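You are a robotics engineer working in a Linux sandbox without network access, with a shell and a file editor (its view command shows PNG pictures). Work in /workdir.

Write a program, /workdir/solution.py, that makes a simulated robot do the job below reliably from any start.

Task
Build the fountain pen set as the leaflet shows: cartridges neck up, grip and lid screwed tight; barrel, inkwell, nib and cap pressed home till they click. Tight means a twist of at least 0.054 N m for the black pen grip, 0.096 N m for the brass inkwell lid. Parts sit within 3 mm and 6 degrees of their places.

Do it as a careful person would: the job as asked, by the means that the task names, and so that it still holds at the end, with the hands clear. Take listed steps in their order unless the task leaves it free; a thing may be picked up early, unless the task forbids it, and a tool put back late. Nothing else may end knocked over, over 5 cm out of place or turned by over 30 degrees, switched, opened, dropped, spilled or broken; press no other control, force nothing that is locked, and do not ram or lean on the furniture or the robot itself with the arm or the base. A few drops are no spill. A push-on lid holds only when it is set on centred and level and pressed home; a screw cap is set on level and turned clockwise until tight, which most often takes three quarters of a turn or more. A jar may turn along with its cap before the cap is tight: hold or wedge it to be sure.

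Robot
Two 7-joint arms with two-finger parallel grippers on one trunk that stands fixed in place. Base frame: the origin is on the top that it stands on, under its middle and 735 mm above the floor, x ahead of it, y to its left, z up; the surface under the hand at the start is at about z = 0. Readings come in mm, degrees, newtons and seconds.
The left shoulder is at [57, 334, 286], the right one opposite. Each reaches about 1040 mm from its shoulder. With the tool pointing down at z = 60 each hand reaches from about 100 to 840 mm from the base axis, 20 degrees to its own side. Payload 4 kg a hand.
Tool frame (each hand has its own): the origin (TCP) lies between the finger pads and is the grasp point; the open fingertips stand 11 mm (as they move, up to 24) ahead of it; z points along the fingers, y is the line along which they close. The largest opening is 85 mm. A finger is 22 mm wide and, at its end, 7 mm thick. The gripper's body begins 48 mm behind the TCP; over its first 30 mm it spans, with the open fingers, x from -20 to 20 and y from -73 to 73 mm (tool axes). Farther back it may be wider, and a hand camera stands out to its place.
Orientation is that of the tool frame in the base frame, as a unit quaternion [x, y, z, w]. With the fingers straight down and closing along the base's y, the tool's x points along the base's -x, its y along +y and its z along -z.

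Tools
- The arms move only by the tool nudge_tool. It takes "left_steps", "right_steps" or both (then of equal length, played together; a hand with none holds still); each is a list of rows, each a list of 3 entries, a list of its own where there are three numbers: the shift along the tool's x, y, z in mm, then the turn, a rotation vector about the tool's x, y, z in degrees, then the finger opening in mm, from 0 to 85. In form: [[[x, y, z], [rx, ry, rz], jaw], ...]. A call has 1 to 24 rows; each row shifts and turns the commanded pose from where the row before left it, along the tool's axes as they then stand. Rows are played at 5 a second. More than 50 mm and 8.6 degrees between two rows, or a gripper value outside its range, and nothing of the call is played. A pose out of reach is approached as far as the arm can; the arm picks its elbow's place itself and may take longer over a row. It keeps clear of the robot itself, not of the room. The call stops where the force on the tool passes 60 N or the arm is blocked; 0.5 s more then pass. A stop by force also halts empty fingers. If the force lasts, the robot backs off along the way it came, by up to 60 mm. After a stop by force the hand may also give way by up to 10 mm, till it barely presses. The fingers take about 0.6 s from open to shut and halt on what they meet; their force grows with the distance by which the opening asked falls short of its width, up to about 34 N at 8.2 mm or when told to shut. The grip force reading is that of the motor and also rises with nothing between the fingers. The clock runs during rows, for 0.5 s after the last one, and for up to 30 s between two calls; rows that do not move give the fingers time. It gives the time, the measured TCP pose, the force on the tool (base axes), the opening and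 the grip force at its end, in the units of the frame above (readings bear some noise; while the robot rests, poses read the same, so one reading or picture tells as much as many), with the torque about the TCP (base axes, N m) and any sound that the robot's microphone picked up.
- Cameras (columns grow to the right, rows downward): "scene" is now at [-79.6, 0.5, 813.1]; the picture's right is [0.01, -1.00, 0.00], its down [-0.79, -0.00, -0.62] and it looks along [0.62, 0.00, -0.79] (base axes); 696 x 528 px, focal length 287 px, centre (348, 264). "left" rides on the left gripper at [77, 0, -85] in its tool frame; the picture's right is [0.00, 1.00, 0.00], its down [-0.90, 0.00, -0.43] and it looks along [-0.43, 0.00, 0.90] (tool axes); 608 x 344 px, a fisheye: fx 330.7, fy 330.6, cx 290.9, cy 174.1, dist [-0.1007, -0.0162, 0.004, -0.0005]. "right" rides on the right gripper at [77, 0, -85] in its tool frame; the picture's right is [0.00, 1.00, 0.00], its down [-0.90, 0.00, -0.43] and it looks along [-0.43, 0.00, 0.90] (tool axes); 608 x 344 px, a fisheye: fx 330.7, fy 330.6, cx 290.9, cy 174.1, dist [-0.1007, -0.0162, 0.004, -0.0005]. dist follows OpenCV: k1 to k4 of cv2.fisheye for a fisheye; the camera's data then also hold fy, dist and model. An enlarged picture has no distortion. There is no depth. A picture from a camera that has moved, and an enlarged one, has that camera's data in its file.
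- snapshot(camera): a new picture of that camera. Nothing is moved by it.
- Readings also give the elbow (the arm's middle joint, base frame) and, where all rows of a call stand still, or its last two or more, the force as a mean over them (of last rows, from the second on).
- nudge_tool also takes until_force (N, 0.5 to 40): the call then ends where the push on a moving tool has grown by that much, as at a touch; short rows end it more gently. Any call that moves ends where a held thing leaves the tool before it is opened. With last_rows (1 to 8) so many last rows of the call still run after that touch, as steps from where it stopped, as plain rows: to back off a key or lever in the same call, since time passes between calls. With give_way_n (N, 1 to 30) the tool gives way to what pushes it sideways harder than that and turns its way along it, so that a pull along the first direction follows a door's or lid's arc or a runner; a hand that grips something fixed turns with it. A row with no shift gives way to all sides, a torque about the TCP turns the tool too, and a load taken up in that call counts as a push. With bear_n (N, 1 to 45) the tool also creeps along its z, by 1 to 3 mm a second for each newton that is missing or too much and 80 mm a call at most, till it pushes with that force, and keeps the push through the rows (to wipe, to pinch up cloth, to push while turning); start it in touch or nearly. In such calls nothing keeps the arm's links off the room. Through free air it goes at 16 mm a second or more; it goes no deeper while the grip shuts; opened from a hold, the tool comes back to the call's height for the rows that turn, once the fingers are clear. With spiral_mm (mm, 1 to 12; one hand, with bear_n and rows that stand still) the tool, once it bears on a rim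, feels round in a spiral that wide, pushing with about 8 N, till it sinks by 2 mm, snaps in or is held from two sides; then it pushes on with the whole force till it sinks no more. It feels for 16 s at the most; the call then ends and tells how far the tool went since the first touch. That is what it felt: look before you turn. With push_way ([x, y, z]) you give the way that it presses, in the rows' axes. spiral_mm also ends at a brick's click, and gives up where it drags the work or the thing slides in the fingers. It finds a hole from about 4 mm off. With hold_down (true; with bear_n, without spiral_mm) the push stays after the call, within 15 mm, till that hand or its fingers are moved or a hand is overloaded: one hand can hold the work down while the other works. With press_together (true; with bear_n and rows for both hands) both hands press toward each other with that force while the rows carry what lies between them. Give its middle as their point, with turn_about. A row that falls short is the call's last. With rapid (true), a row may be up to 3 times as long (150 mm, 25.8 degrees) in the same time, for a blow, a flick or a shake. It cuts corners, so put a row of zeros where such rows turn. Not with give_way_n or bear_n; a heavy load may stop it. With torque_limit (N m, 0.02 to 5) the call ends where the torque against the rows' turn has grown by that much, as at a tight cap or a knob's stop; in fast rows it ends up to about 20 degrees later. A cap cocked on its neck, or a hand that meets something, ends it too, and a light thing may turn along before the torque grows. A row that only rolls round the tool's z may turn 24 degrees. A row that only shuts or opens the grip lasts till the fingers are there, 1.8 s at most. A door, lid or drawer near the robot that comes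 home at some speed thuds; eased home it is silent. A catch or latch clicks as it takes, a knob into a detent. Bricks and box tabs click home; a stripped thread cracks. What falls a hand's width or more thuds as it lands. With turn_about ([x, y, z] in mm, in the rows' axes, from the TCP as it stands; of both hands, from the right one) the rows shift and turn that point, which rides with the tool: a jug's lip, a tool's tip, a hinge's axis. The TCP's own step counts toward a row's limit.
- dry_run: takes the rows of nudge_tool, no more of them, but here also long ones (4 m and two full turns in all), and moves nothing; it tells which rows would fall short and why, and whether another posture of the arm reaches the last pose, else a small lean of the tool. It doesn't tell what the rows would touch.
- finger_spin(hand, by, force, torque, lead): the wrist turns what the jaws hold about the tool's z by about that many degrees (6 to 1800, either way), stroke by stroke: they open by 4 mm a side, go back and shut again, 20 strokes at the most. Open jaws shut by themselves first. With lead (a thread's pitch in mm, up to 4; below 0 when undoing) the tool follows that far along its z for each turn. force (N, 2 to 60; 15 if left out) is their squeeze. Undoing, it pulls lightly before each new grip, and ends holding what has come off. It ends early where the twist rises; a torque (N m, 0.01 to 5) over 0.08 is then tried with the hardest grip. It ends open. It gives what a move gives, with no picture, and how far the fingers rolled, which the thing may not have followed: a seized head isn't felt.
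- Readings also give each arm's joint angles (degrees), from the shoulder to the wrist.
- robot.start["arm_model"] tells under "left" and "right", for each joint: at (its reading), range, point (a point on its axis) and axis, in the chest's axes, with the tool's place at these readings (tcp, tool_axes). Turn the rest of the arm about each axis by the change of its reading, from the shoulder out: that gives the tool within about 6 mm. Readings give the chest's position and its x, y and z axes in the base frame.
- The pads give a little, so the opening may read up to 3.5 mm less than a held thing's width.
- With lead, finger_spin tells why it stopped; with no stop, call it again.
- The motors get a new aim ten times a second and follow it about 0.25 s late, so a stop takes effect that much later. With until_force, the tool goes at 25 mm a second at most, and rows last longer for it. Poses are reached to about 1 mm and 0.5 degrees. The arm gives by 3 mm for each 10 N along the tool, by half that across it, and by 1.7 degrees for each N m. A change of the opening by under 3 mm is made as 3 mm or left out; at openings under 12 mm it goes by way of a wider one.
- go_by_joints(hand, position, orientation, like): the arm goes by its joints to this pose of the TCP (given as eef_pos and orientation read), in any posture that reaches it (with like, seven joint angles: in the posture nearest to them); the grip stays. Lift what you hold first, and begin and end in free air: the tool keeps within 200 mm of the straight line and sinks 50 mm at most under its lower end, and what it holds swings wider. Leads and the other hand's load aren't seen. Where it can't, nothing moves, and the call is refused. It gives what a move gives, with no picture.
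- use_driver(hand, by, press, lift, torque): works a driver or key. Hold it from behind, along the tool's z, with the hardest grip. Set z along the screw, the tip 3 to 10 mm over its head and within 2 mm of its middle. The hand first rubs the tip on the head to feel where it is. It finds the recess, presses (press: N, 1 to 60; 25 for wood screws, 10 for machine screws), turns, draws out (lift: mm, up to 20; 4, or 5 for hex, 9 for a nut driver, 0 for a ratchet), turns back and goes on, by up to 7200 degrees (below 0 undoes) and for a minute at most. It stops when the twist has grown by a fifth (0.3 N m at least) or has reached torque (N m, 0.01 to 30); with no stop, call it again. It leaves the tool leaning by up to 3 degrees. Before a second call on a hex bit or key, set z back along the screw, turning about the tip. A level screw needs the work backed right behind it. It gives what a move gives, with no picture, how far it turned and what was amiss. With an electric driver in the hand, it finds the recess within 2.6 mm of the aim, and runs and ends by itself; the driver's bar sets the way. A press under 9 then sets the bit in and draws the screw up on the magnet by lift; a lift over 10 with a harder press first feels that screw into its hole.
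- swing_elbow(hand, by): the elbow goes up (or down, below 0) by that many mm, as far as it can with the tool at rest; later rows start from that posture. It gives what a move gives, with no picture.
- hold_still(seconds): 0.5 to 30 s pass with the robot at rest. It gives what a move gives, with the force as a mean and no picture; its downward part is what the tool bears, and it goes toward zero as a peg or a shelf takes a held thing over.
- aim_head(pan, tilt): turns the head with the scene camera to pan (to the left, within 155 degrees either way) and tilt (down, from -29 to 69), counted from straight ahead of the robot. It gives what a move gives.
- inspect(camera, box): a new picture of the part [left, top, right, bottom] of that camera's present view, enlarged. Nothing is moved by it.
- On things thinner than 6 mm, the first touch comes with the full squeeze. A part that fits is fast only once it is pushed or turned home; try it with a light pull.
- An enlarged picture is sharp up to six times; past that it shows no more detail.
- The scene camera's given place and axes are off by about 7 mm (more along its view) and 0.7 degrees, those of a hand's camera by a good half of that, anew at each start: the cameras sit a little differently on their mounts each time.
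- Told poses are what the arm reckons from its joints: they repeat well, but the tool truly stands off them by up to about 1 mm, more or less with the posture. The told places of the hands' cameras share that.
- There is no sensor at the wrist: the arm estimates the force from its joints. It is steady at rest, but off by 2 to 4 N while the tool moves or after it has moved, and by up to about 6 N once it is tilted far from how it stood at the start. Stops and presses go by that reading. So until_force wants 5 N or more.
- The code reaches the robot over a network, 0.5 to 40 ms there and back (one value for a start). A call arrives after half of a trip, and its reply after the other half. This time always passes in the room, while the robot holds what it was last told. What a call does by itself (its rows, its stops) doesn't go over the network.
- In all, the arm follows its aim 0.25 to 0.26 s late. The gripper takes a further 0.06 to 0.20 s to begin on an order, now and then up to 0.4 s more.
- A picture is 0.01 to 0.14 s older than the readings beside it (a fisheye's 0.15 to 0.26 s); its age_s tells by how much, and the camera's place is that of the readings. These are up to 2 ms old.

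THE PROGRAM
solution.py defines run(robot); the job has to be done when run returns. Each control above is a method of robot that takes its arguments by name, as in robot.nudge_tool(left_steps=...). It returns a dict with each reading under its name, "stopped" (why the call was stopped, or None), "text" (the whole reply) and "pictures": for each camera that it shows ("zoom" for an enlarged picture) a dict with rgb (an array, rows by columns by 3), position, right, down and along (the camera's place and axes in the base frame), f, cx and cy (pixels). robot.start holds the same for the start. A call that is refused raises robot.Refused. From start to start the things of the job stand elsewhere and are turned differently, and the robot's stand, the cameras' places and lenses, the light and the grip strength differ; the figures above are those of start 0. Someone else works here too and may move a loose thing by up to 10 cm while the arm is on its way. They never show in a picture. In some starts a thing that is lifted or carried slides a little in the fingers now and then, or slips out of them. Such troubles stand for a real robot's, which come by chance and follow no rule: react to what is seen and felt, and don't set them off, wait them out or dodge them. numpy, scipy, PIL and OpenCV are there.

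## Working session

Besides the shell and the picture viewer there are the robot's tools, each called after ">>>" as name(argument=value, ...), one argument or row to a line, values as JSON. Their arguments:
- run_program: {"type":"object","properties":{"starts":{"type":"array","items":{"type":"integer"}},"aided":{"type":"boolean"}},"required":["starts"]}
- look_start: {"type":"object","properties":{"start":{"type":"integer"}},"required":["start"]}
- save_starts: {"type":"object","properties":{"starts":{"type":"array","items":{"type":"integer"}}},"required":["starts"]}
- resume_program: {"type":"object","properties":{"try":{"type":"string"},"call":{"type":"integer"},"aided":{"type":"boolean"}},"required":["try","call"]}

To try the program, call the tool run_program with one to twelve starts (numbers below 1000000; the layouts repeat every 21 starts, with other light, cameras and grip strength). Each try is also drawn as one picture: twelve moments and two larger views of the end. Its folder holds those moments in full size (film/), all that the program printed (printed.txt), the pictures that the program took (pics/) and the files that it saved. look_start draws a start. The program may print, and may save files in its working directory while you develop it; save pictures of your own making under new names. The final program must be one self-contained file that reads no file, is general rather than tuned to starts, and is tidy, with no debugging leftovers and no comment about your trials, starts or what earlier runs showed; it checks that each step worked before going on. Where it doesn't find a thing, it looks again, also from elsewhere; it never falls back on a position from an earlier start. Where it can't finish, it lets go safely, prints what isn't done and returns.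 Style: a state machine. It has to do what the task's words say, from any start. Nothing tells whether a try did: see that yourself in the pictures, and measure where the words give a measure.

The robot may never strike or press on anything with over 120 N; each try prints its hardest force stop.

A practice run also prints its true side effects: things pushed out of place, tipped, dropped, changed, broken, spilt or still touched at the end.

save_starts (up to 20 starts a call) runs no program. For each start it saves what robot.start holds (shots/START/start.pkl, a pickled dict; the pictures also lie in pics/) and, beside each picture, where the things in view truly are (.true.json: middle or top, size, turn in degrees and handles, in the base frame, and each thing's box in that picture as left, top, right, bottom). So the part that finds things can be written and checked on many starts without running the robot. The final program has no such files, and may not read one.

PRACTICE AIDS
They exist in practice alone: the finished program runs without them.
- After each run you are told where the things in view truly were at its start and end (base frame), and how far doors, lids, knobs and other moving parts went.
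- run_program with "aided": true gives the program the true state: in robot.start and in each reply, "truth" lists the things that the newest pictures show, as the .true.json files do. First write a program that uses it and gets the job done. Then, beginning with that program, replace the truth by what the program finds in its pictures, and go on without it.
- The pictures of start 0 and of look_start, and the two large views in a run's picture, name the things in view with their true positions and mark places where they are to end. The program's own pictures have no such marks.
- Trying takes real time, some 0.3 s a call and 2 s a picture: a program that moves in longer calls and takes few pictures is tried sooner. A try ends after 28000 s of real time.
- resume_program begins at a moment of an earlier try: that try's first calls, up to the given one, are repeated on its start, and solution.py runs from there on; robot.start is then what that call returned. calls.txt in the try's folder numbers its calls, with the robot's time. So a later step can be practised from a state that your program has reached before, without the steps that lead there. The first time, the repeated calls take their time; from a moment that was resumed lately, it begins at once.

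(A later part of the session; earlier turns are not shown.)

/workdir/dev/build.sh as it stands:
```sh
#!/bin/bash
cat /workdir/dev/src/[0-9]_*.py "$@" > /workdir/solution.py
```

```bash
cd /workdir/dev && ./build.sh dbg.py && python -c "import ast;ast.parse(open('/workdir/solution.py').read())" && cat dbg.py && cat ok.py
```

```text
# ---- dev only
import sys, pickle, time, base64, traceback
np.set_printoptions(precision=1, suppress=True, linewidth=220)
class G: n = 0; job = None; truth = []; log = None; rec = None; t = 0; live = True; resume = None; stop = None; seen = {}
def L(*a):
    s = '%4d %5.0f ' % (G.n, G.t) + ' '.join(str(x) for x in a)
    if G.log: G.log.write(s + '\n'); G.log.flush()
    else: print(s)
def pp(p): return (p.origin.copy(), p.axes.copy())
def snap(j):
    w, e = j.world, j.eyes
    return dict(fixed={k: pp(v[1]) for k, v in w.fixed.items()}, loose={k: pp(v) for k, v in w.loose.items()}, built={k: pp(v) for k, v in w.built.items()},
        mounts={k: pp(v) for k, v in e.mounts.items()}, tones=dict(e.tones), head=pp(e.head), steps=[s.part for s in j.steps],
        lenses={k: dict(f=v['f'], cx=v['cx'], cy=v['cy'], shape=v['rgb'].shape) for k, v in e.lenses.items()},
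        hold=j.hold and (j.hold.arm.name, j.hold.name, pp(j.hold.part), {k: v for k, v in vars(j.hold).items() if k not in ('arm', 'name', 'part')}), jaws=[a.jaw for a in j.arms], clicks=j.link.clicks,
        leads={k: [(pp(f.pose), f.score) for f in v] for k, v in e.leads.items()}, plain={k: v for k, v in vars(j).items() if isinstance(v, (bool, int, float))}, n=G.n)
def restore(j, s):
    w, e = j.world, j.eyes
    w.fixed = {k: (LEAFLET if k == 'leaflet' else FIXTURES[k][0], Pose(*v)) for k, v in s['fixed'].items()}
    w.loose = {k: Pose(*v) for k, v in s['loose'].items()}; w.built = {k: Pose(*v) for k, v in s['built'].items()}
    e.mounts = {k: Pose(*v) for k, v in s['mounts'].items()}; e.tones = dict(s['tones']); e.head = Pose(*s['head'])
    e.lenses = {k: dict(v, rgb=np.zeros(v['shape'], np.uint8)) for k, v in s['lenses'].items()}
    j.steps = [x for x in STEPS if x.part in s['steps']]
    for a, v in zip(j.arms, s['jaws']): a.jaw = v
    h = s['hold']; j.hold = h and Hold(j.arms[h[0] == 'right'], h[1], Pose(*h[2]), **h[3])
    e.leads = {k: [Fit(Pose(*p), sc) for p, sc in v] for k, v in s.get('leads', {}).items()}
    vars(j).update(s['plain']); j.link.clicks = s.get('clicks', 0)
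    if 'clicks' not in s: j.clicks_due = int(j.steps[0].fastening == 'click' and not (j.fastened and j.steps[0].part in w.built))
def terr(name, pose):
    k = name.split()[0]; shape = kind_of(name).shape
    c = [o for o in G.truth if o['name'].split()[-1] == k]
    if not c: return 'no truth'
    m = middle_of(shape, pose); o = min(c, key=lambda o: np.linalg.norm(m - o['centre']))
    return 'err %s tilt %.0f/%s yaw %.1f/%s' % (m - o['centre'], pose.tilt, o['tilt'], pose.yaw if pose.tilt < 45 else bearing(pose.axes[:, 2]), o['yaw'])
_call = Link.call
def call(s, control, **a):
    r = _call(s, control, **a); G.n += 1; G.t = r.get('time_s', G.t)
    if r.get('truth'): G.truth = r['truth']
    if G.rec:
        q = {k: v for k, v in r.items() if k != 'pictures'}; q['pictures'] = {k: {x: y for x, y in v.items() if x != 'rgb'} for k, v in (r.get('pictures') or {}).items()}
        pickle.dump(('call', G.n, control, a, q), G.rec); G.rec.flush()
    if control not in ('inspect', 'snapshot', 'hold_still', 'aim_head'):
        h = a.get('hand') or ('left' if 'left_steps' in a else 'right')
        L('   .', control[:5], h[0], len(a.get(h + '_steps', [])), {k: v for k, v in a.items() if k not in ('left_steps', 'right_steps', 'hand', 'position', 'orientation', 'like', 'push_way')} or '', np.array(r[h + '_eef_pos']), 'F', np.array(r[h + '_force']), 'w', r[h + '_gripper_width'], (r['stopped'] or '')[:70], [l for l in r['text'].splitlines() if l.startswith('heard')] or '')
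    return r
Link.call = call
def enc(a): return ('arm', a.name) if isinstance(a, Arm) else ('step', a.part) if isinstance(a, Step) else ('hold',) if isinstance(a, Hold) else ('pose', pp(a)) if isinstance(a, Pose) else ('plain', a) if isinstance(a, (str, int, float, list, tuple, np.ndarray)) else ('other',)
def wrapm(cls, name, after=None, mark=False, before=None):
    f = getattr(cls, name)
    def g(s, *a, **k):
        if mark and G.rec: pickle.dump(('mark', G.n, cls.__name__ + '.' + name, [enc(x) for x in a], snap(G.job)), G.rec); G.rec.flush()
        if before: before(s, *a)
        t = time.process_time(); r = f(s, *a, **k)
        if after: after(r, time.process_time() - t, s, *a)
        return r
    setattr(cls, name, g)
def entering(name):
    def f(s):
        L('==', name.upper(), s.steps[0].part if s.steps else '')
        if G.stop and G.stop(s, name): raise SystemExit
    return f
for _s in State:
    if _s is not State.DONE: wrapm(Job, _s.name.lower(), mark=True, before=entering(_s.name.lower()))
def dplan(p): return 'none' if p.arm is None else '%s at %s swing %.0f lean %.0f cost %.1f open %.0f%s' % (p.arm.name, p.tool.origin, p.arm.swing(p.tool), np.linalg.norm(heading_and_lean(p.tool)[1]), p.cost, p.opening, ' ASIDE' * p.aside)
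wrapm(Job, 'aim', mark=True)
wrapm(Picture, 'bears_out', after=lambda r, *a: setattr(G, 'score', r))
wrapm(Eyes, 'fit_freely', after=lambda r, t, s, name, pics, spot: L('  fit_freely', name, spot, '%.2f' % r.score, terr(name, r.pose), 'cpu %.0f' % t))
for _m in ('find_board', 'survey', 'scan', 'sight'): wrapm(Eyes, _m, mark=True, after=lambda r, t, s, *a, _m=_m: t > 3 and L('  ', _m, 'cpu %.0f' % t))
wrapm(Eyes, 'calibrate', mark=True, after=lambda r, t, s, arm, rack: L('  calibrate', arm.name, (MOUNT.inverse() @ s.mounts[arm.name]).origin, rotvec_of(MOUNT.axes.T @ s.mounts[arm.name].axes), 'rack off', r - s.world.fixed[rack][1].origin, 'cpu %.0f' % t))
wrapm(Eyes, 'keep', after=lambda r, t, s, name, fit, *a: L('  keep', name, '%.2f' % fit.score, fit.pose.origin, terr(name, fit.pose)))
def _ih(s, picture, hold, *a): G.was = hold.part
wrapm(Eyes, 'in_hand', before=_ih, after=lambda r, t, s, pic, hold, *a: L('  in_hand', hold.name, '%.2f' % pic.scores(kind_of(hold.name).shape, r)[0], 'moved', hold.part.origin - G.was.origin, rotvec_of(hold.part.axes @ G.was.axes.T), terr(hold.name, r), 'seen yaw %.1f' % with_roll_seen(pic, 'cap', r).yaw if hold.name == 'cap' else ''))
wrapm(Eyes, 'barrel_turn', mark=True, after=lambda r, t, s, *a: L('  barrel_turn %.1f' % r, terr('barrel', s.world.stand.spun(r) @ s.world.built['barrel'])))
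wrapm(Eyes, 'offered', mark=True, before=_ih, after=lambda r, t, s, taker, hold, offer: L('  offered', hold.name, '%.2f' % G.score, 'moved', hold.part.origin - G.was.origin, rotvec_of(hold.part.axes @ G.was.axes.T), terr(hold.name, offer @ hold.part)))
wrapm(Eyes, 'host', after=lambda r, t, s, pic, step: L('  host off stand', s.world.stand.local(r.place((*step.spot, step.entered))) - (*step.spot, step.entered), rotvec_of(s.world.stand.axes.T @ r.axes)))
wrapm(Eyes, 'seated', mark=True, after=lambda r, t, s, arm, step: L('  seated', step.part, '%.2f' % G.score, r and 'proud %.1f %s' % (s.world.built[step.part].origin[2] - step.home, terr(step.part, r))))
wrapm(Planner, 'pick', after=lambda r, t, s, *a: L('  plan pick', dplan(r)))
wrapm(Planner, 'passing', after=lambda r, t, s, *a: sys._getframe(2).f_code.co_name == 'hand_over' and L('  plan pass', r[0] and r[0].origin, dplan(r[1])))
wrapm(Planner, 'strokes', after=lambda r, t, s, *a: L('  plan strokes', r[1], dplan(r[0])))
wrapm(Job, 'feel_in', after=lambda r, t, s, *a: L('  feel_in', r, 'foot %.1f' % foot_height(a[0], a[2])))
wrapm(Job, 'press', after=lambda r, t, s, arm, step, goal, idle, *a: L('  press', r, 'goal %.1f idle %.1f' % (goal, idle)))
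_sb = Setback.__init__
Setback.__init__ = lambda s, *a: (L('!! SETBACK', *a), _sb(s, *a))[1]
def run(robot):
    G.log, G.rec = open('log.txt', 'w'), open('rec.pkl', 'wb')
    robot.start.setdefault('pictures', {})
    pickle.dump(('call', 0, 'start', {}, {k: v for k, v in robot.start.items() if k != 'pictures'}), G.rec)
    G.job = j = Job(robot)
    try:
        if G.resume:
            name, s = pickle.loads(base64.b64decode(G.resume)); restore(j, s); G.n = s['n']
            first = [State[name.upper()]]; o = j.orient; j.orient = lambda: first.pop() if first else o()
        j.run()
    except SystemExit: print('dev stop')
    except Exception: L(traceback.format_exc()); print(traceback.format_exc())
    L('END cpu %.0f' % time.process_time())
"""ok.py RUNPREFIX: last truth of each part in the stand's frame (aided runs), screw totals, clicks"""
from rp import *
for r in sorted(sum((glob.glob('/workdir/runs/%s*'%a) for a in sys.argv[1:]),[])):
    if not os.path.exists(r+'/rec.pkl'): continue
    R=records(r); last={}; carts={}; first=None; heard=[]; fmax=0
    for x in R:
        if x[0]!='call': continue
        heard+=[w for l in x[4].get('text','').splitlines() if l.startswith('heard') for w in l[6:].replace(',',' ').split()]
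        for h in('left','right'): fmax=max(fmax,np.linalg.norm(x[4].get(h+'_force',[0])))
        T={o['name'].split()[-1]:o for o in x[4].get('truth') or []}
        if 'stand' in T: S=T['stand']; first=first or S
        if first is None: continue
        P=upright(S['centre'][:2]+[S['foot_top_z'][0]],S['yaw'])
        for o in x[4].get('truth') or []:
            k=o['name'].split()[-1]; p=P.local(o['centre'])
            if k=='cartridge':
                for st in STEPS:
                    if st.part.startswith(k) and np.linalg.norm(p[:2]-st.spot)<8: last[st.part]=(p,o['tilt'],o['yaw']-S['yaw'])
            elif k in KINDS: last[k]=(p,o['tilt'],o['yaw']-S['yaw'])
    out=[]
    for st in STEPS:
        if st.part not in last: out.append(st.part+' ??'); continue
        p,t,y=last[st.part]; k=kind_of(st.part); e=p-(*st.spot,st.home+k.shape.length/2); y=wrap(y,k.symmetry) if k.symmetry and st.part!='nib' else 0
        if np.linalg.norm(e)>1.9 or t>2 or abs(y)>3.5: out.append('%s e%s t%d y%d'%(st.part,e,t,y))
    tots=[]
    for part,host in (('grip','barrel'),('lid','inkwell')):
        ms=[x for x in R if x[0]=='mark' and x[2]=='Job.screw' and x[4]['steps'][0]==part]
        if not ms: continue
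        n=ms[0][1]; tot=0; l=None
        for x in R:
            if x[0]=='call' and n-3<=x[1] and x[4].get('truth'):
                T={o['name'].split()[-1]:o for o in x[4]['truth']}
                if part not in T or host not in T: continue
                rel=T[part]['yaw']-T[host]['yaw']
                if l is not None: tot+=(l-rel+30)%360-30
                l=rel
        tots.append(tot)
    print(os.path.basename(r),'totals',tots,{w:heard.count(w) for w in set(heard)},'Fmax %.0f'%fmax,'stand moved %.0f'%np.linalg.norm(np.subtract(S['centre'],first['centre'])),'|',*out)
```

>>> run_program(
  starts=[50,42,45,48,49,51,61,44],
  aided=true,
)

```text
start 50: the program ran to its end; ended at 716 s after 400 calls; force stops 0; side effects: none; picture: runs/047_start50/film.png
truly, at the start (base frame, mm): green marble stand middle [288.0, 180.0, 33.0], turned -89.0 degrees; ink cartridge middle [253.0, -196.0, 46.0], turned -94.0 degrees; ink cartridge middle [250.0, -241.0, 46.0], turned -94.0 degrees; ink cartridge middle [246.0, -286.0, 46.0], turned -94.0 degrees; six-sided pen barrel middle [408.0, 21.0, 44.0], turned -94.0 degrees; black pen grip middle [320.0, -196.0, 16.0], turned 7.0 degrees; gold pen nib middle [416.0, 130.0, 30.0], turned -94.0 degrees; peach pen cap middle [406.0, 211.0, 17.0], turned 134.0 degrees; blue inkwell middle [458.0, -80.0, 29.0], turned 28.0 degrees; brass inkwell lid middle [354.0, -359.0, 16.0], turned -44.0 degrees; pen set leaflet middle [630.0, -72.0, 133.0], turned -89.0 degrees; cream craft board middle [334.0, -44.0, 12.0], turned -94.0 degrees; orange t-shirt middle [261.0, 537.0, 38.0], its own corners (two of the hem, then the upper outer ends) [[188.0, 537.0, 1.0], [260.0, 551.0, 1.0], [314.0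, 444.0, 1.0], [212.0, 622.0, 1.0]], the middle of its top edge [340.0, 528.0, 7.0], 19% lying open
truly, at the end (base frame, mm): green marble stand middle [287.0, 180.0, 33.0], turned -88.0 degrees; ink cartridge middle [287.0, 180.0, 77.0], turned -88.0 degrees; ink cartridge middle [306.0, 123.0, 68.0], turned -133.0 degrees; ink cartridge middle [271.0, 122.0, 68.0], turned -148.0 degrees; six-sided pen barrel middle [287.0, 180.0, 66.0], turned -88.0 degrees; black pen grip middle [287.0, 180.0, 112.0], turned -115.0 degrees; gold pen nib middle [287.0, 180.0, 136.0], turned -86.0 degrees; peach pen cap middle [287.0, 179.0, 133.0], turned -89.0 degrees; blue inkwell middle [285.0, 239.0, 42.0], turned 92.0 degrees; brass inkwell lid middle [285.0, 239.0, 61.0], turned 18.0 degrees; orange t-shirt middle [261.0, 537.0, 38.0], its own corners (two of the hem, then the upper outer ends) [[188.0, 537.0, 1.0], [260.0, 551.0, 1.0], [314.0, 444.0, 1.0], [212.0, 622.0, 1.0]], the middle of its top edge [340.0, 528.0, 7.0], 19% lying open
The barrel is in place.
The cartridge 1 is in place.
The grip is in place.
The nib is in place.
The cap is in place.
The inkwell is in place.
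The lid is in place.
The cartridge 2 is in place.
The cartridge 3 is in place.
The pen set is built.

start 42: the program ran to its end; ended at 742 s after 413 calls; force stops 0; side effects: none; picture: runs/047_start42/film.png
truly, at the start (base frame, mm): green marble stand middle [243.0, 188.0, 33.0], turned -93.0 degrees; ink cartridge middle [223.0, -162.0, 46.0], turned -91.0 degrees; ink cartridge middle [222.0, -207.0, 46.0], turned -91.0 degrees; ink cartridge middle [221.0, -252.0, 46.0], turned -91.0 degrees; six-sided pen barrel middle [368.0, 62.0, 44.0], turned -91.0 degrees; black pen grip middle [407.0, -123.0, 16.0], turned -137.0 degrees; gold pen nib middle [371.0, 172.0, 30.0], turned -91.0 degrees; peach pen cap middle [280.0, 328.0, 17.0], turned -146.0 degrees; blue inkwell middle [275.0, -131.0, 29.0], turned 139.0 degrees; brass inkwell lid middle [368.0, -333.0, 16.0], turned -166.0 degrees; pen set leaflet middle [578.0, -19.0, 133.0], turned -90.0 degrees; cream craft board middle [297.0, -6.0, 12.0], turned -91.0 degrees
truly, at the end (base frame, mm): green marble stand middle [244.0, 190.0, 33.0], turned -93.0 degrees; ink cartridge middle [244.0, 190.0, 77.0], turned -93.0 degrees; ink cartridge middle [259.0, 131.0, 68.0], turned -138.0 degrees; ink cartridge middle [225.0, 133.0, 68.0], turned -63.0 degrees; six-sided pen barrel middle [244.0, 190.0, 66.0], turned -93.0 degrees; black pen grip middle [244.0, 190.0, 112.0], turned -122.0 degrees; gold pen nib middle [244.0, 190.0, 136.0], turned -88.0 degrees; peach pen cap middle [244.0, 189.0, 133.0], turned -92.0 degrees; blue inkwell middle [247.0, 248.0, 42.0], turned 177.0 degrees; brass inkwell lid middle [247.0, 248.0, 61.0], turned -94.0 degrees; orange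 t-shirt middle [211.0, 587.0, 38.0], its own corners (two of the hem, then the upper outer ends) [[138.0, 587.0, 1.0], [210.0, 601.0, 1.0], [264.0, 494.0, 1.0], [162.0, 672.0, 1.0]], the middle of its top edge [290.0, 578.0, 7.0], 19% lying open
The barrel is in place.
The cartridge 1 is in place.
The grip is in place.
The nib is in place.
The cap is in place.
The inkwell is in place.
The lid is in place.
The cartridge 2 is in place.
The cartridge 3 is in place.
The pen set is built.

start 45: the program ran to its end; ended at 741 s after 404 calls; force stops 0; side effects: none; picture: runs/047_start45/film.png
truly, at the start (base frame, mm): green marble stand middle [237.0, 236.0, 33.0], turned 101.0 degrees; ink cartridge middle [235.0, -107.0, 46.0], turned -90.0 degrees; ink cartridge middle [235.0, -152.0, 46.0], turned -90.0 degrees; ink cartridge middle [235.0, -197.0, 46.0], turned -90.0 degrees; six-sided pen barrel middle [375.0, 120.0, 44.0], turned -90.0 degrees; black pen grip middle [359.0, 26.0, 16.0], turned -125.0 degrees; gold pen nib middle [375.0, 230.0, 30.0], turned -90.0 degrees; peach pen cap middle [327.0, 339.0, 17.0], turned -44.0 degrees; blue inkwell middle [373.0, -170.0, 29.0], turned -152.0 degrees; brass inkwell lid middle [259.0, 21.0, 16.0], turned -164.0 degrees; pen set leaflet middle [573.0, 41.0, 133.0], turned -91.0 degrees; cream craft board middle [305.0, 50.0, 12.0], turned -90.0 degrees
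truly, at the end (base frame, mm): green marble stand middle [238.0, 236.0, 33.0], turned 101.0 degrees; ink cartridge middle [238.0, 237.0, 77.0], turned -20.0 degrees; ink cartridge middle [211.0, 290.0, 68.0], turned -19.0 degrees; ink cartridge middle [244.0, 296.0, 68.0], turned 11.0 degrees; six-sided pen barrel middle [238.0, 237.0, 66.0], turned -20.0 degrees; black pen grip middle [238.0, 237.0, 112.0], turned 162.0 degrees; gold pen nib middle [238.0, 237.0, 136.0], turned 100.0 degrees; peach pen cap middle [238.0, 238.0, 133.0], turned 101.0 degrees; blue inkwell middle [249.0, 180.0, 42.0], turned -170.0 degrees; brass inkwell lid middle [249.0, 180.0, 61.0], turned -93.0 degrees; orange t-shirt middle [211.0, 637.0, 38.0], its own corners (two of the hem, then the upper outer ends) [[138.0, 637.0, 1.0], [210.0, 651.0, 1.0], [264.0, 544.0, 1.0], [162.0, 722.0, 1.0]], the middle of its top edge [290.0, 628.0, 7.0], 19% lying open
The barrel is in place.
The cartridge 1 is in place.
The grip is in place.
The nib is in place.
The cap is in place.
The inkwell is in place.
The lid is in place.
The cartridge 2 is in place.
The cartridge 3 is in place.
The pen set is built.

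start 48: the program ran to its end; ended at 725 s after 397 calls; force stops 0; side effects: none; picture: runs/047_start48/film.png
truly, at the start (base frame, mm): green marble stand middle [240.0, 88.0, 33.0], turned 69.0 degrees; ink cartridge middle [235.0, -107.0, 46.0], turned -90.0 degrees; ink cartridge middle [235.0, -152.0, 46.0], turned -90.0 degrees; ink cartridge middle [235.0, -197.0, 46.0], turned -90.0 degrees; six-sided pen barrel middle [375.0, 120.0, 44.0], turned -90.0 degrees; black pen grip middle [305.0, 225.0, 16.0], turned -36.0 degrees; gold pen nib middle [375.0, 230.0, 30.0], turned -90.0 degrees; peach pen cap middle [438.0, 296.0, 17.0], turned 55.0 degrees; blue inkwell middle [399.0, 52.0, 29.0], turned 116.0 degrees; brass inkwell lid middle [415.0, -185.0, 16.0], turned -63.0 degrees; pen set leaflet middle [572.0, 50.0, 133.0], turned -90.0 degrees; cream craft board middle [305.0, 50.0, 12.0], turned -90.0 degrees
truly, at the end (base frame, mm): green marble stand middle [240.0, 87.0, 33.0], turned 69.0 degrees; ink cartridge middle [240.0, 87.0, 77.0], turned -96.0 degrees; ink cartridge middle [245.0, 148.0, 68.0], turned -140.0 degrees; ink cartridge middle [277.0, 135.0, 68.0], turned -81.0 degrees; six-sided pen barrel middle [240.0, 87.0, 66.0], turned -171.0 degrees; black pen grip middle [240.0, 87.0, 112.0], turned 158.0 degrees; gold pen nib middle [240.0, 87.0, 136.0], turned 69.0 degrees; peach pen cap middle [241.0, 88.0, 133.0], turned 69.0 degrees; blue inkwell middle [220.0, 33.0, 42.0], turned 69.0 degrees; brass inkwell lid middle [220.0, 33.0, 61.0], turned -9.0 degrees; orange t-shirt middle [211.0, 637.0, 38.0], its own corners (two of the hem, then the upper outer ends) [[138.0, 637.0, 1.0], [210.0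, 651.0, 1.0], [264.0, 544.0, 1.0], [162.0, 722.0, 1.0]], the middle of its top edge [290.0, 628.0, 7.0], 19% lying open
The barrel is in place.
The cartridge 1 is in place.
The grip is in place.
The nib is in place.
The cap is in place.
The inkwell is in place.
The lid is in place.
The cartridge 2 is in place.
The cartridge 3 is in place.
The pen set is built.

start 49: the program ran to its end; ended at 739 s after 400 calls; force stops 0; side effects: none; picture: runs/047_start49/film.png
truly, at the start (base frame, mm): green marble stand middle [245.0, 120.0, 33.0], turned -89.0 degrees; ink cartridge middle [233.0, -146.0, 46.0], turned -89.0 degrees; ink cartridge middle [234.0, -191.0, 46.0], turned -89.0 degrees; ink cartridge middle [234.0, -236.0, 46.0], turned -89.0 degrees; six-sided pen barrel middle [370.0, 83.0, 44.0], turned -89.0 degrees; black pen grip middle [362.0, 46.0, 16.0], turned 24.0 degrees; gold pen nib middle [369.0, 193.0, 30.0], turned -89.0 degrees; peach pen cap middle [296.0, 316.0, 17.0], turned 10.0 degrees; blue inkwell middle [430.0, -51.0, 29.0], turned 21.0 degrees; brass inkwell lid middle [272.0, -255.0, 16.0], turned 159.0 degrees; pen set leaflet middle [576.0, -14.0, 133.0], turned -90.0 degrees; cream craft board middle [301.0, 12.0, 12.0], turned -89.0 degrees
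truly, at the end (base frame, mm): green marble stand middle [245.0, 120.0, 33.0], turned -89.0 degrees; ink cartridge middle [245.0, 120.0, 77.0], turned -90.0 degrees; ink cartridge middle [262.0, 63.0, 68.0], turned -149.0 degrees; ink cartridge middle [229.0, 62.0, 68.0], turned 135.0 degrees; six-sided pen barrel middle [245.0, 120.0, 66.0], turned -89.0 degrees; black pen grip middle [245.0, 120.0, 112.0], turned -130.0 degrees; peach pen cap middle [245.0, 119.0, 133.0], turned -90.0 degrees; blue inkwell middle [244.0, 178.0, 42.0], turned 91.0 degrees; brass inkwell lid middle [244.0, 178.0, 61.0], turned -133.0 degrees; orange t-shirt middle [211.0, 587.0, 38.0], its own corners (two of the hem, then the upper outer ends) [[138.0, 587.0, 1.0], [210.0, 601.0, 1.0], [264.0, 494.0, 1.0], [162.0, 672.0, 1.0]], the middle of its top edge [290.0, 578.0, 7.0], 19% lying open
The barrel is in place.
The cartridge 1 is in place.
The grip is in place.
The nib is in place.
The cap is in place.
The inkwell is in place.
INSERT: the lid slipped out of the fingers
The lid is in place.
The cartridge 2 is in place.
The cartridge 3 is in place.
The pen set is built.

start 51: the program ran to its end; ended at 768 s after 438 calls; force stops 0; side effects: none; picture: runs/047_start51/film.png
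truly, at the start (base frame, mm): green marble stand middle [300.0, 108.0, 33.0], turned -90.0 degrees; ink cartridge middle [285.0, -157.0, 46.0], turned -90.0 degrees; ink cartridge middle [285.0, -202.0, 46.0], turned -90.0 degrees; ink cartridge middle [285.0, -247.0, 46.0], turned -90.0 degrees; six-sided pen barrel middle [425.0, 70.0, 44.0], turned -90.0 degrees; black pen grip middle [421.0, 35.0, 16.0], turned -6.0 degrees; gold pen nib middle [425.0, 180.0, 30.0], turned -90.0 degrees; peach pen cap middle [454.0, 290.0, 17.0], turned 64.0 degrees; blue inkwell middle [416.0, -190.0, 29.0], turned 12.0 degrees; brass inkwell lid middle [294.0, -290.0, 16.0], turned 103.0 degrees; pen set leaflet middle [621.0, 24.0, 133.0], turned -90.0 degrees; cream craft board middle [355.0, 0.0, 12.0], turned -90.0 degrees
truly, at the end (base frame, mm): green marble stand middle [301.0, 107.0, 33.0], turned -90.0 degrees; ink cartridge middle [301.0, 107.0, 77.0], turned -90.0 degrees; ink cartridge middle [318.0, 49.0, 68.0], turned -30.0 degrees; ink cartridge middle [283.0, 49.0, 68.0], turned -46.0 degrees; six-sided pen barrel middle [301.0, 107.0, 66.0], turned -90.0 degrees; black pen grip middle [301.0, 107.0, 112.0], turned 149.0 degrees; peach pen cap middle [301.0, 106.0, 133.0], turned -90.0 degrees; blue inkwell middle [301.0, 165.0, 42.0], turned 90.0 degrees; brass inkwell lid middle [301.0, 165.0, 61.0], turned 148.0 degrees; orange t-shirt middle [261.0, 587.0, 38.0], its own corners (two of the hem, then the upper outer ends) [[187.0, 587.0, 1.0], [260.0, 601.0, 1.0], [314.0, 494.0, 1.0], [211.0, 672.0, 1.0]], the middle of its top edge [340.0, 578.0, 7.0], 19% lying open
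The barrel is in place.
The cartridge 1 is in place.
The grip is in place.
The nib is in place.
The cap is in place.
The inkwell is in place.
The lid is in place.
The cartridge 2 is in place.
The cartridge 3 is in place.
The pen set is built.

start 61: the program ran to its end; ended at 875 s after 463 calls; force stops 0; side effects: none; picture: runs/047_start61/film.png
truly, at the start (base frame, mm): green marble stand middle [244.0, 186.0, 33.0], turned -81.0 degrees; ink cartridge middle [230.0, -125.0, 46.0], turned -91.0 degrees; ink cartridge middle [229.0, -170.0, 46.0], turned -91.0 degrees; ink cartridge middle [228.0, -215.0, 46.0], turned -91.0 degrees; six-sided pen barrel middle [374.0, 99.0, 44.0], turned -91.0 degrees; black pen grip middle [341.0, 210.0, 16.0], turned -117.0 degrees; gold pen nib middle [376.0, 209.0, 30.0], turned -91.0 degrees; peach pen cap middle [285.0, 369.0, 17.0], turned 148.0 degrees; blue inkwell middle [398.0, -150.0, 29.0], turned 130.0 degrees; brass inkwell lid middle [405.0, -225.0, 16.0], turned 17.0 degrees; pen set leaflet middle [577.0, -42.0, 133.0], turned -91.0 degrees; cream craft board middle [303.0, 30.0, 12.0], turned -91.0 degrees
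truly, at the end (base frame, mm): green marble stand middle [243.0, 186.0, 33.0], turned -81.0 degrees; ink cartridge middle [243.0, 185.0, 77.0], turned -126.0 degrees; ink cartridge middle [268.0, 131.0, 68.0], turned -141.0 degrees; ink cartridge middle [234.0, 126.0, 68.0], turned 143.0 degrees; six-sided pen barrel middle [243.0, 185.0, 66.0], turned -80.0 degrees; black pen grip middle [243.0, 185.0, 112.0], turned 165.0 degrees; gold pen nib middle [243.0, 185.0, 136.0], turned -82.0 degrees; peach pen cap middle [243.0, 184.0, 133.0], turned -84.0 degrees; blue inkwell middle [234.0, 243.0, 42.0], turned -171.0 degrees; brass inkwell lid middle [234.0, 243.0, 61.0], turned 86.0 degrees; orange t-shirt middle [211.0, 637.0, 38.0], its own corners (two of the hem, then the upper outer ends) [[138.0, 637.0, 1.0], [210.0, 651.0, 1.0], [264.0, 544.0, 1.0], [162.0, 722.0, 1.0]], the middle of its top edge [290.0, 628.0, 7.0], 19% lying open
The barrel is in place.
INSERT: the cartridge 1 slipped out of the fingers
The cartridge 1 is in place.
The grip is in place.
The nib is in place.
The cap is in place.
INSERT: the inkwell slipped out of the fingers
The inkwell is in place.
The lid is in place.
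The cartridge 2 is in place.
The cartridge 3 is in place.
The pen set is built.

start 44: the program ran to its end; ended at 732 s after 410 calls; force stops 0; side effects: none; picture: runs/047_start44/film.png
truly, at the start (base frame, mm): green marble stand middle [242.0, 232.0, 33.0], turned -96.0 degrees; ink cartridge middle [202.0, -188.0, 46.0], turned -90.0 degrees; ink cartridge middle [202.0, -233.0, 46.0], turned -90.0 degrees; ink cartridge middle [202.0, -278.0, 46.0], turned -90.0 degrees; six-sided pen barrel middle [341.0, 39.0, 44.0], turned -90.0 degrees; black pen grip middle [391.0, 5.0, 16.0], turned -149.0 degrees; gold pen nib middle [341.0, 149.0, 30.0], turned -90.0 degrees; peach pen cap middle [414.0, 194.0, 17.0], turned -34.0 degrees; blue inkwell middle [260.0, -142.0, 29.0], turned 71.0 degrees; brass inkwell lid middle [346.0, -349.0, 16.0], turned 83.0 degrees; pen set leaflet middle [571.0, 6.0, 133.0], turned -90.0 degrees; cream craft board middle [271.0, -31.0, 12.0], turned -90.0 degrees
truly, at the end (base frame, mm): green marble stand middle [243.0, 234.0, 33.0], turned -96.0 degrees; ink cartridge middle [243.0, 233.0, 77.0], turned -95.0 degrees; ink cartridge middle [254.0, 173.0, 68.0], turned -126.0 degrees; ink cartridge middle [220.0, 177.0, 68.0], turned -142.0 degrees; six-sided pen barrel middle [243.0, 233.0, 66.0], turned -35.0 degrees; black pen grip middle [243.0, 233.0, 112.0], turned -126.0 degrees; gold pen nib middle [243.0, 233.0, 136.0], turned -97.0 degrees; peach pen cap middle [243.0, 232.0, 133.0], turned -96.0 degrees; blue inkwell middle [250.0, 291.0, 42.0], turned 83.0 degrees; brass inkwell lid middle [250.0, 291.0, 61.0], turned 152.0 degrees; orange t-shirt middle [211.0, 587.0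, 38.0], its own corners (two of the hem, then the upper outer ends) [[138.0, 587.0, 1.0], [210.0, 601.0, 1.0], [264.0, 494.0, 1.0], [162.0, 672.0, 1.0]], the middle of its top edge [290.0, 578.0, 7.0], 19% lying open
The barrel is in place.
The cartridge 1 is in place.
The grip is in place.
The nib is in place.
The cap is in place.
The inkwell is in place.
The lid is in place.
The cartridge 2 is in place.
The cartridge 3 is in place.
The pen set is built.
```

```bash
cd /workdir/dev && export OMP_NUM_THREADS=1 && python ok.py 047; grep -h "SETBACK" ../runs/047_*/log.txt
```

```text
047_start42 totals [1077.0, 719.0] {'snap': 4} Fmax 25 stand moved 2 |
047_start44 totals [1079.0, 718.0] {'pop': 1, 'snap': 5} Fmax 29 stand moved 2 | cap e[2.  0.2 0. ] t0 y0
047_start45 totals [1078.0, 720.0] {'pop': 1, 'snap': 5} Fmax 26 stand moved 1 | cap e[ 2.  -0.4  0. ] t0 y0
047_start48 totals [1079.0, 720.0] {'pop': 1, 'snap': 5} Fmax 26 stand moved 1 |
047_start49 totals [1077.0, 720.0] {'pop': 1, 'thud': 1, 'snap': 5} Fmax 25 stand moved 0 | cartridge 2 e[-0.7 -1.8  0.5] t0 y0
047_start50 totals [1076.0, 720.0] {'pop': 2, 'snap': 6} Fmax 29 stand moved 1 |
047_start51 totals [1079.0, 720.0] {'snap': 4} Fmax 24 stand moved 1 |
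047_start61 totals [1080.0, 719.0] {'pop': 1, 'thud': 1, 'snap': 5} Fmax 25 stand moved 1 | cap e[ 2.  -0.3  0. ] t0 y-3
 277   521 !! SETBACK the lid slipped out of the fingers
  60   115 !! SETBACK the cartridge 1 slipped out of the fingers
 311   604 !! SETBACK the inkwell slipped out of the fingers
```

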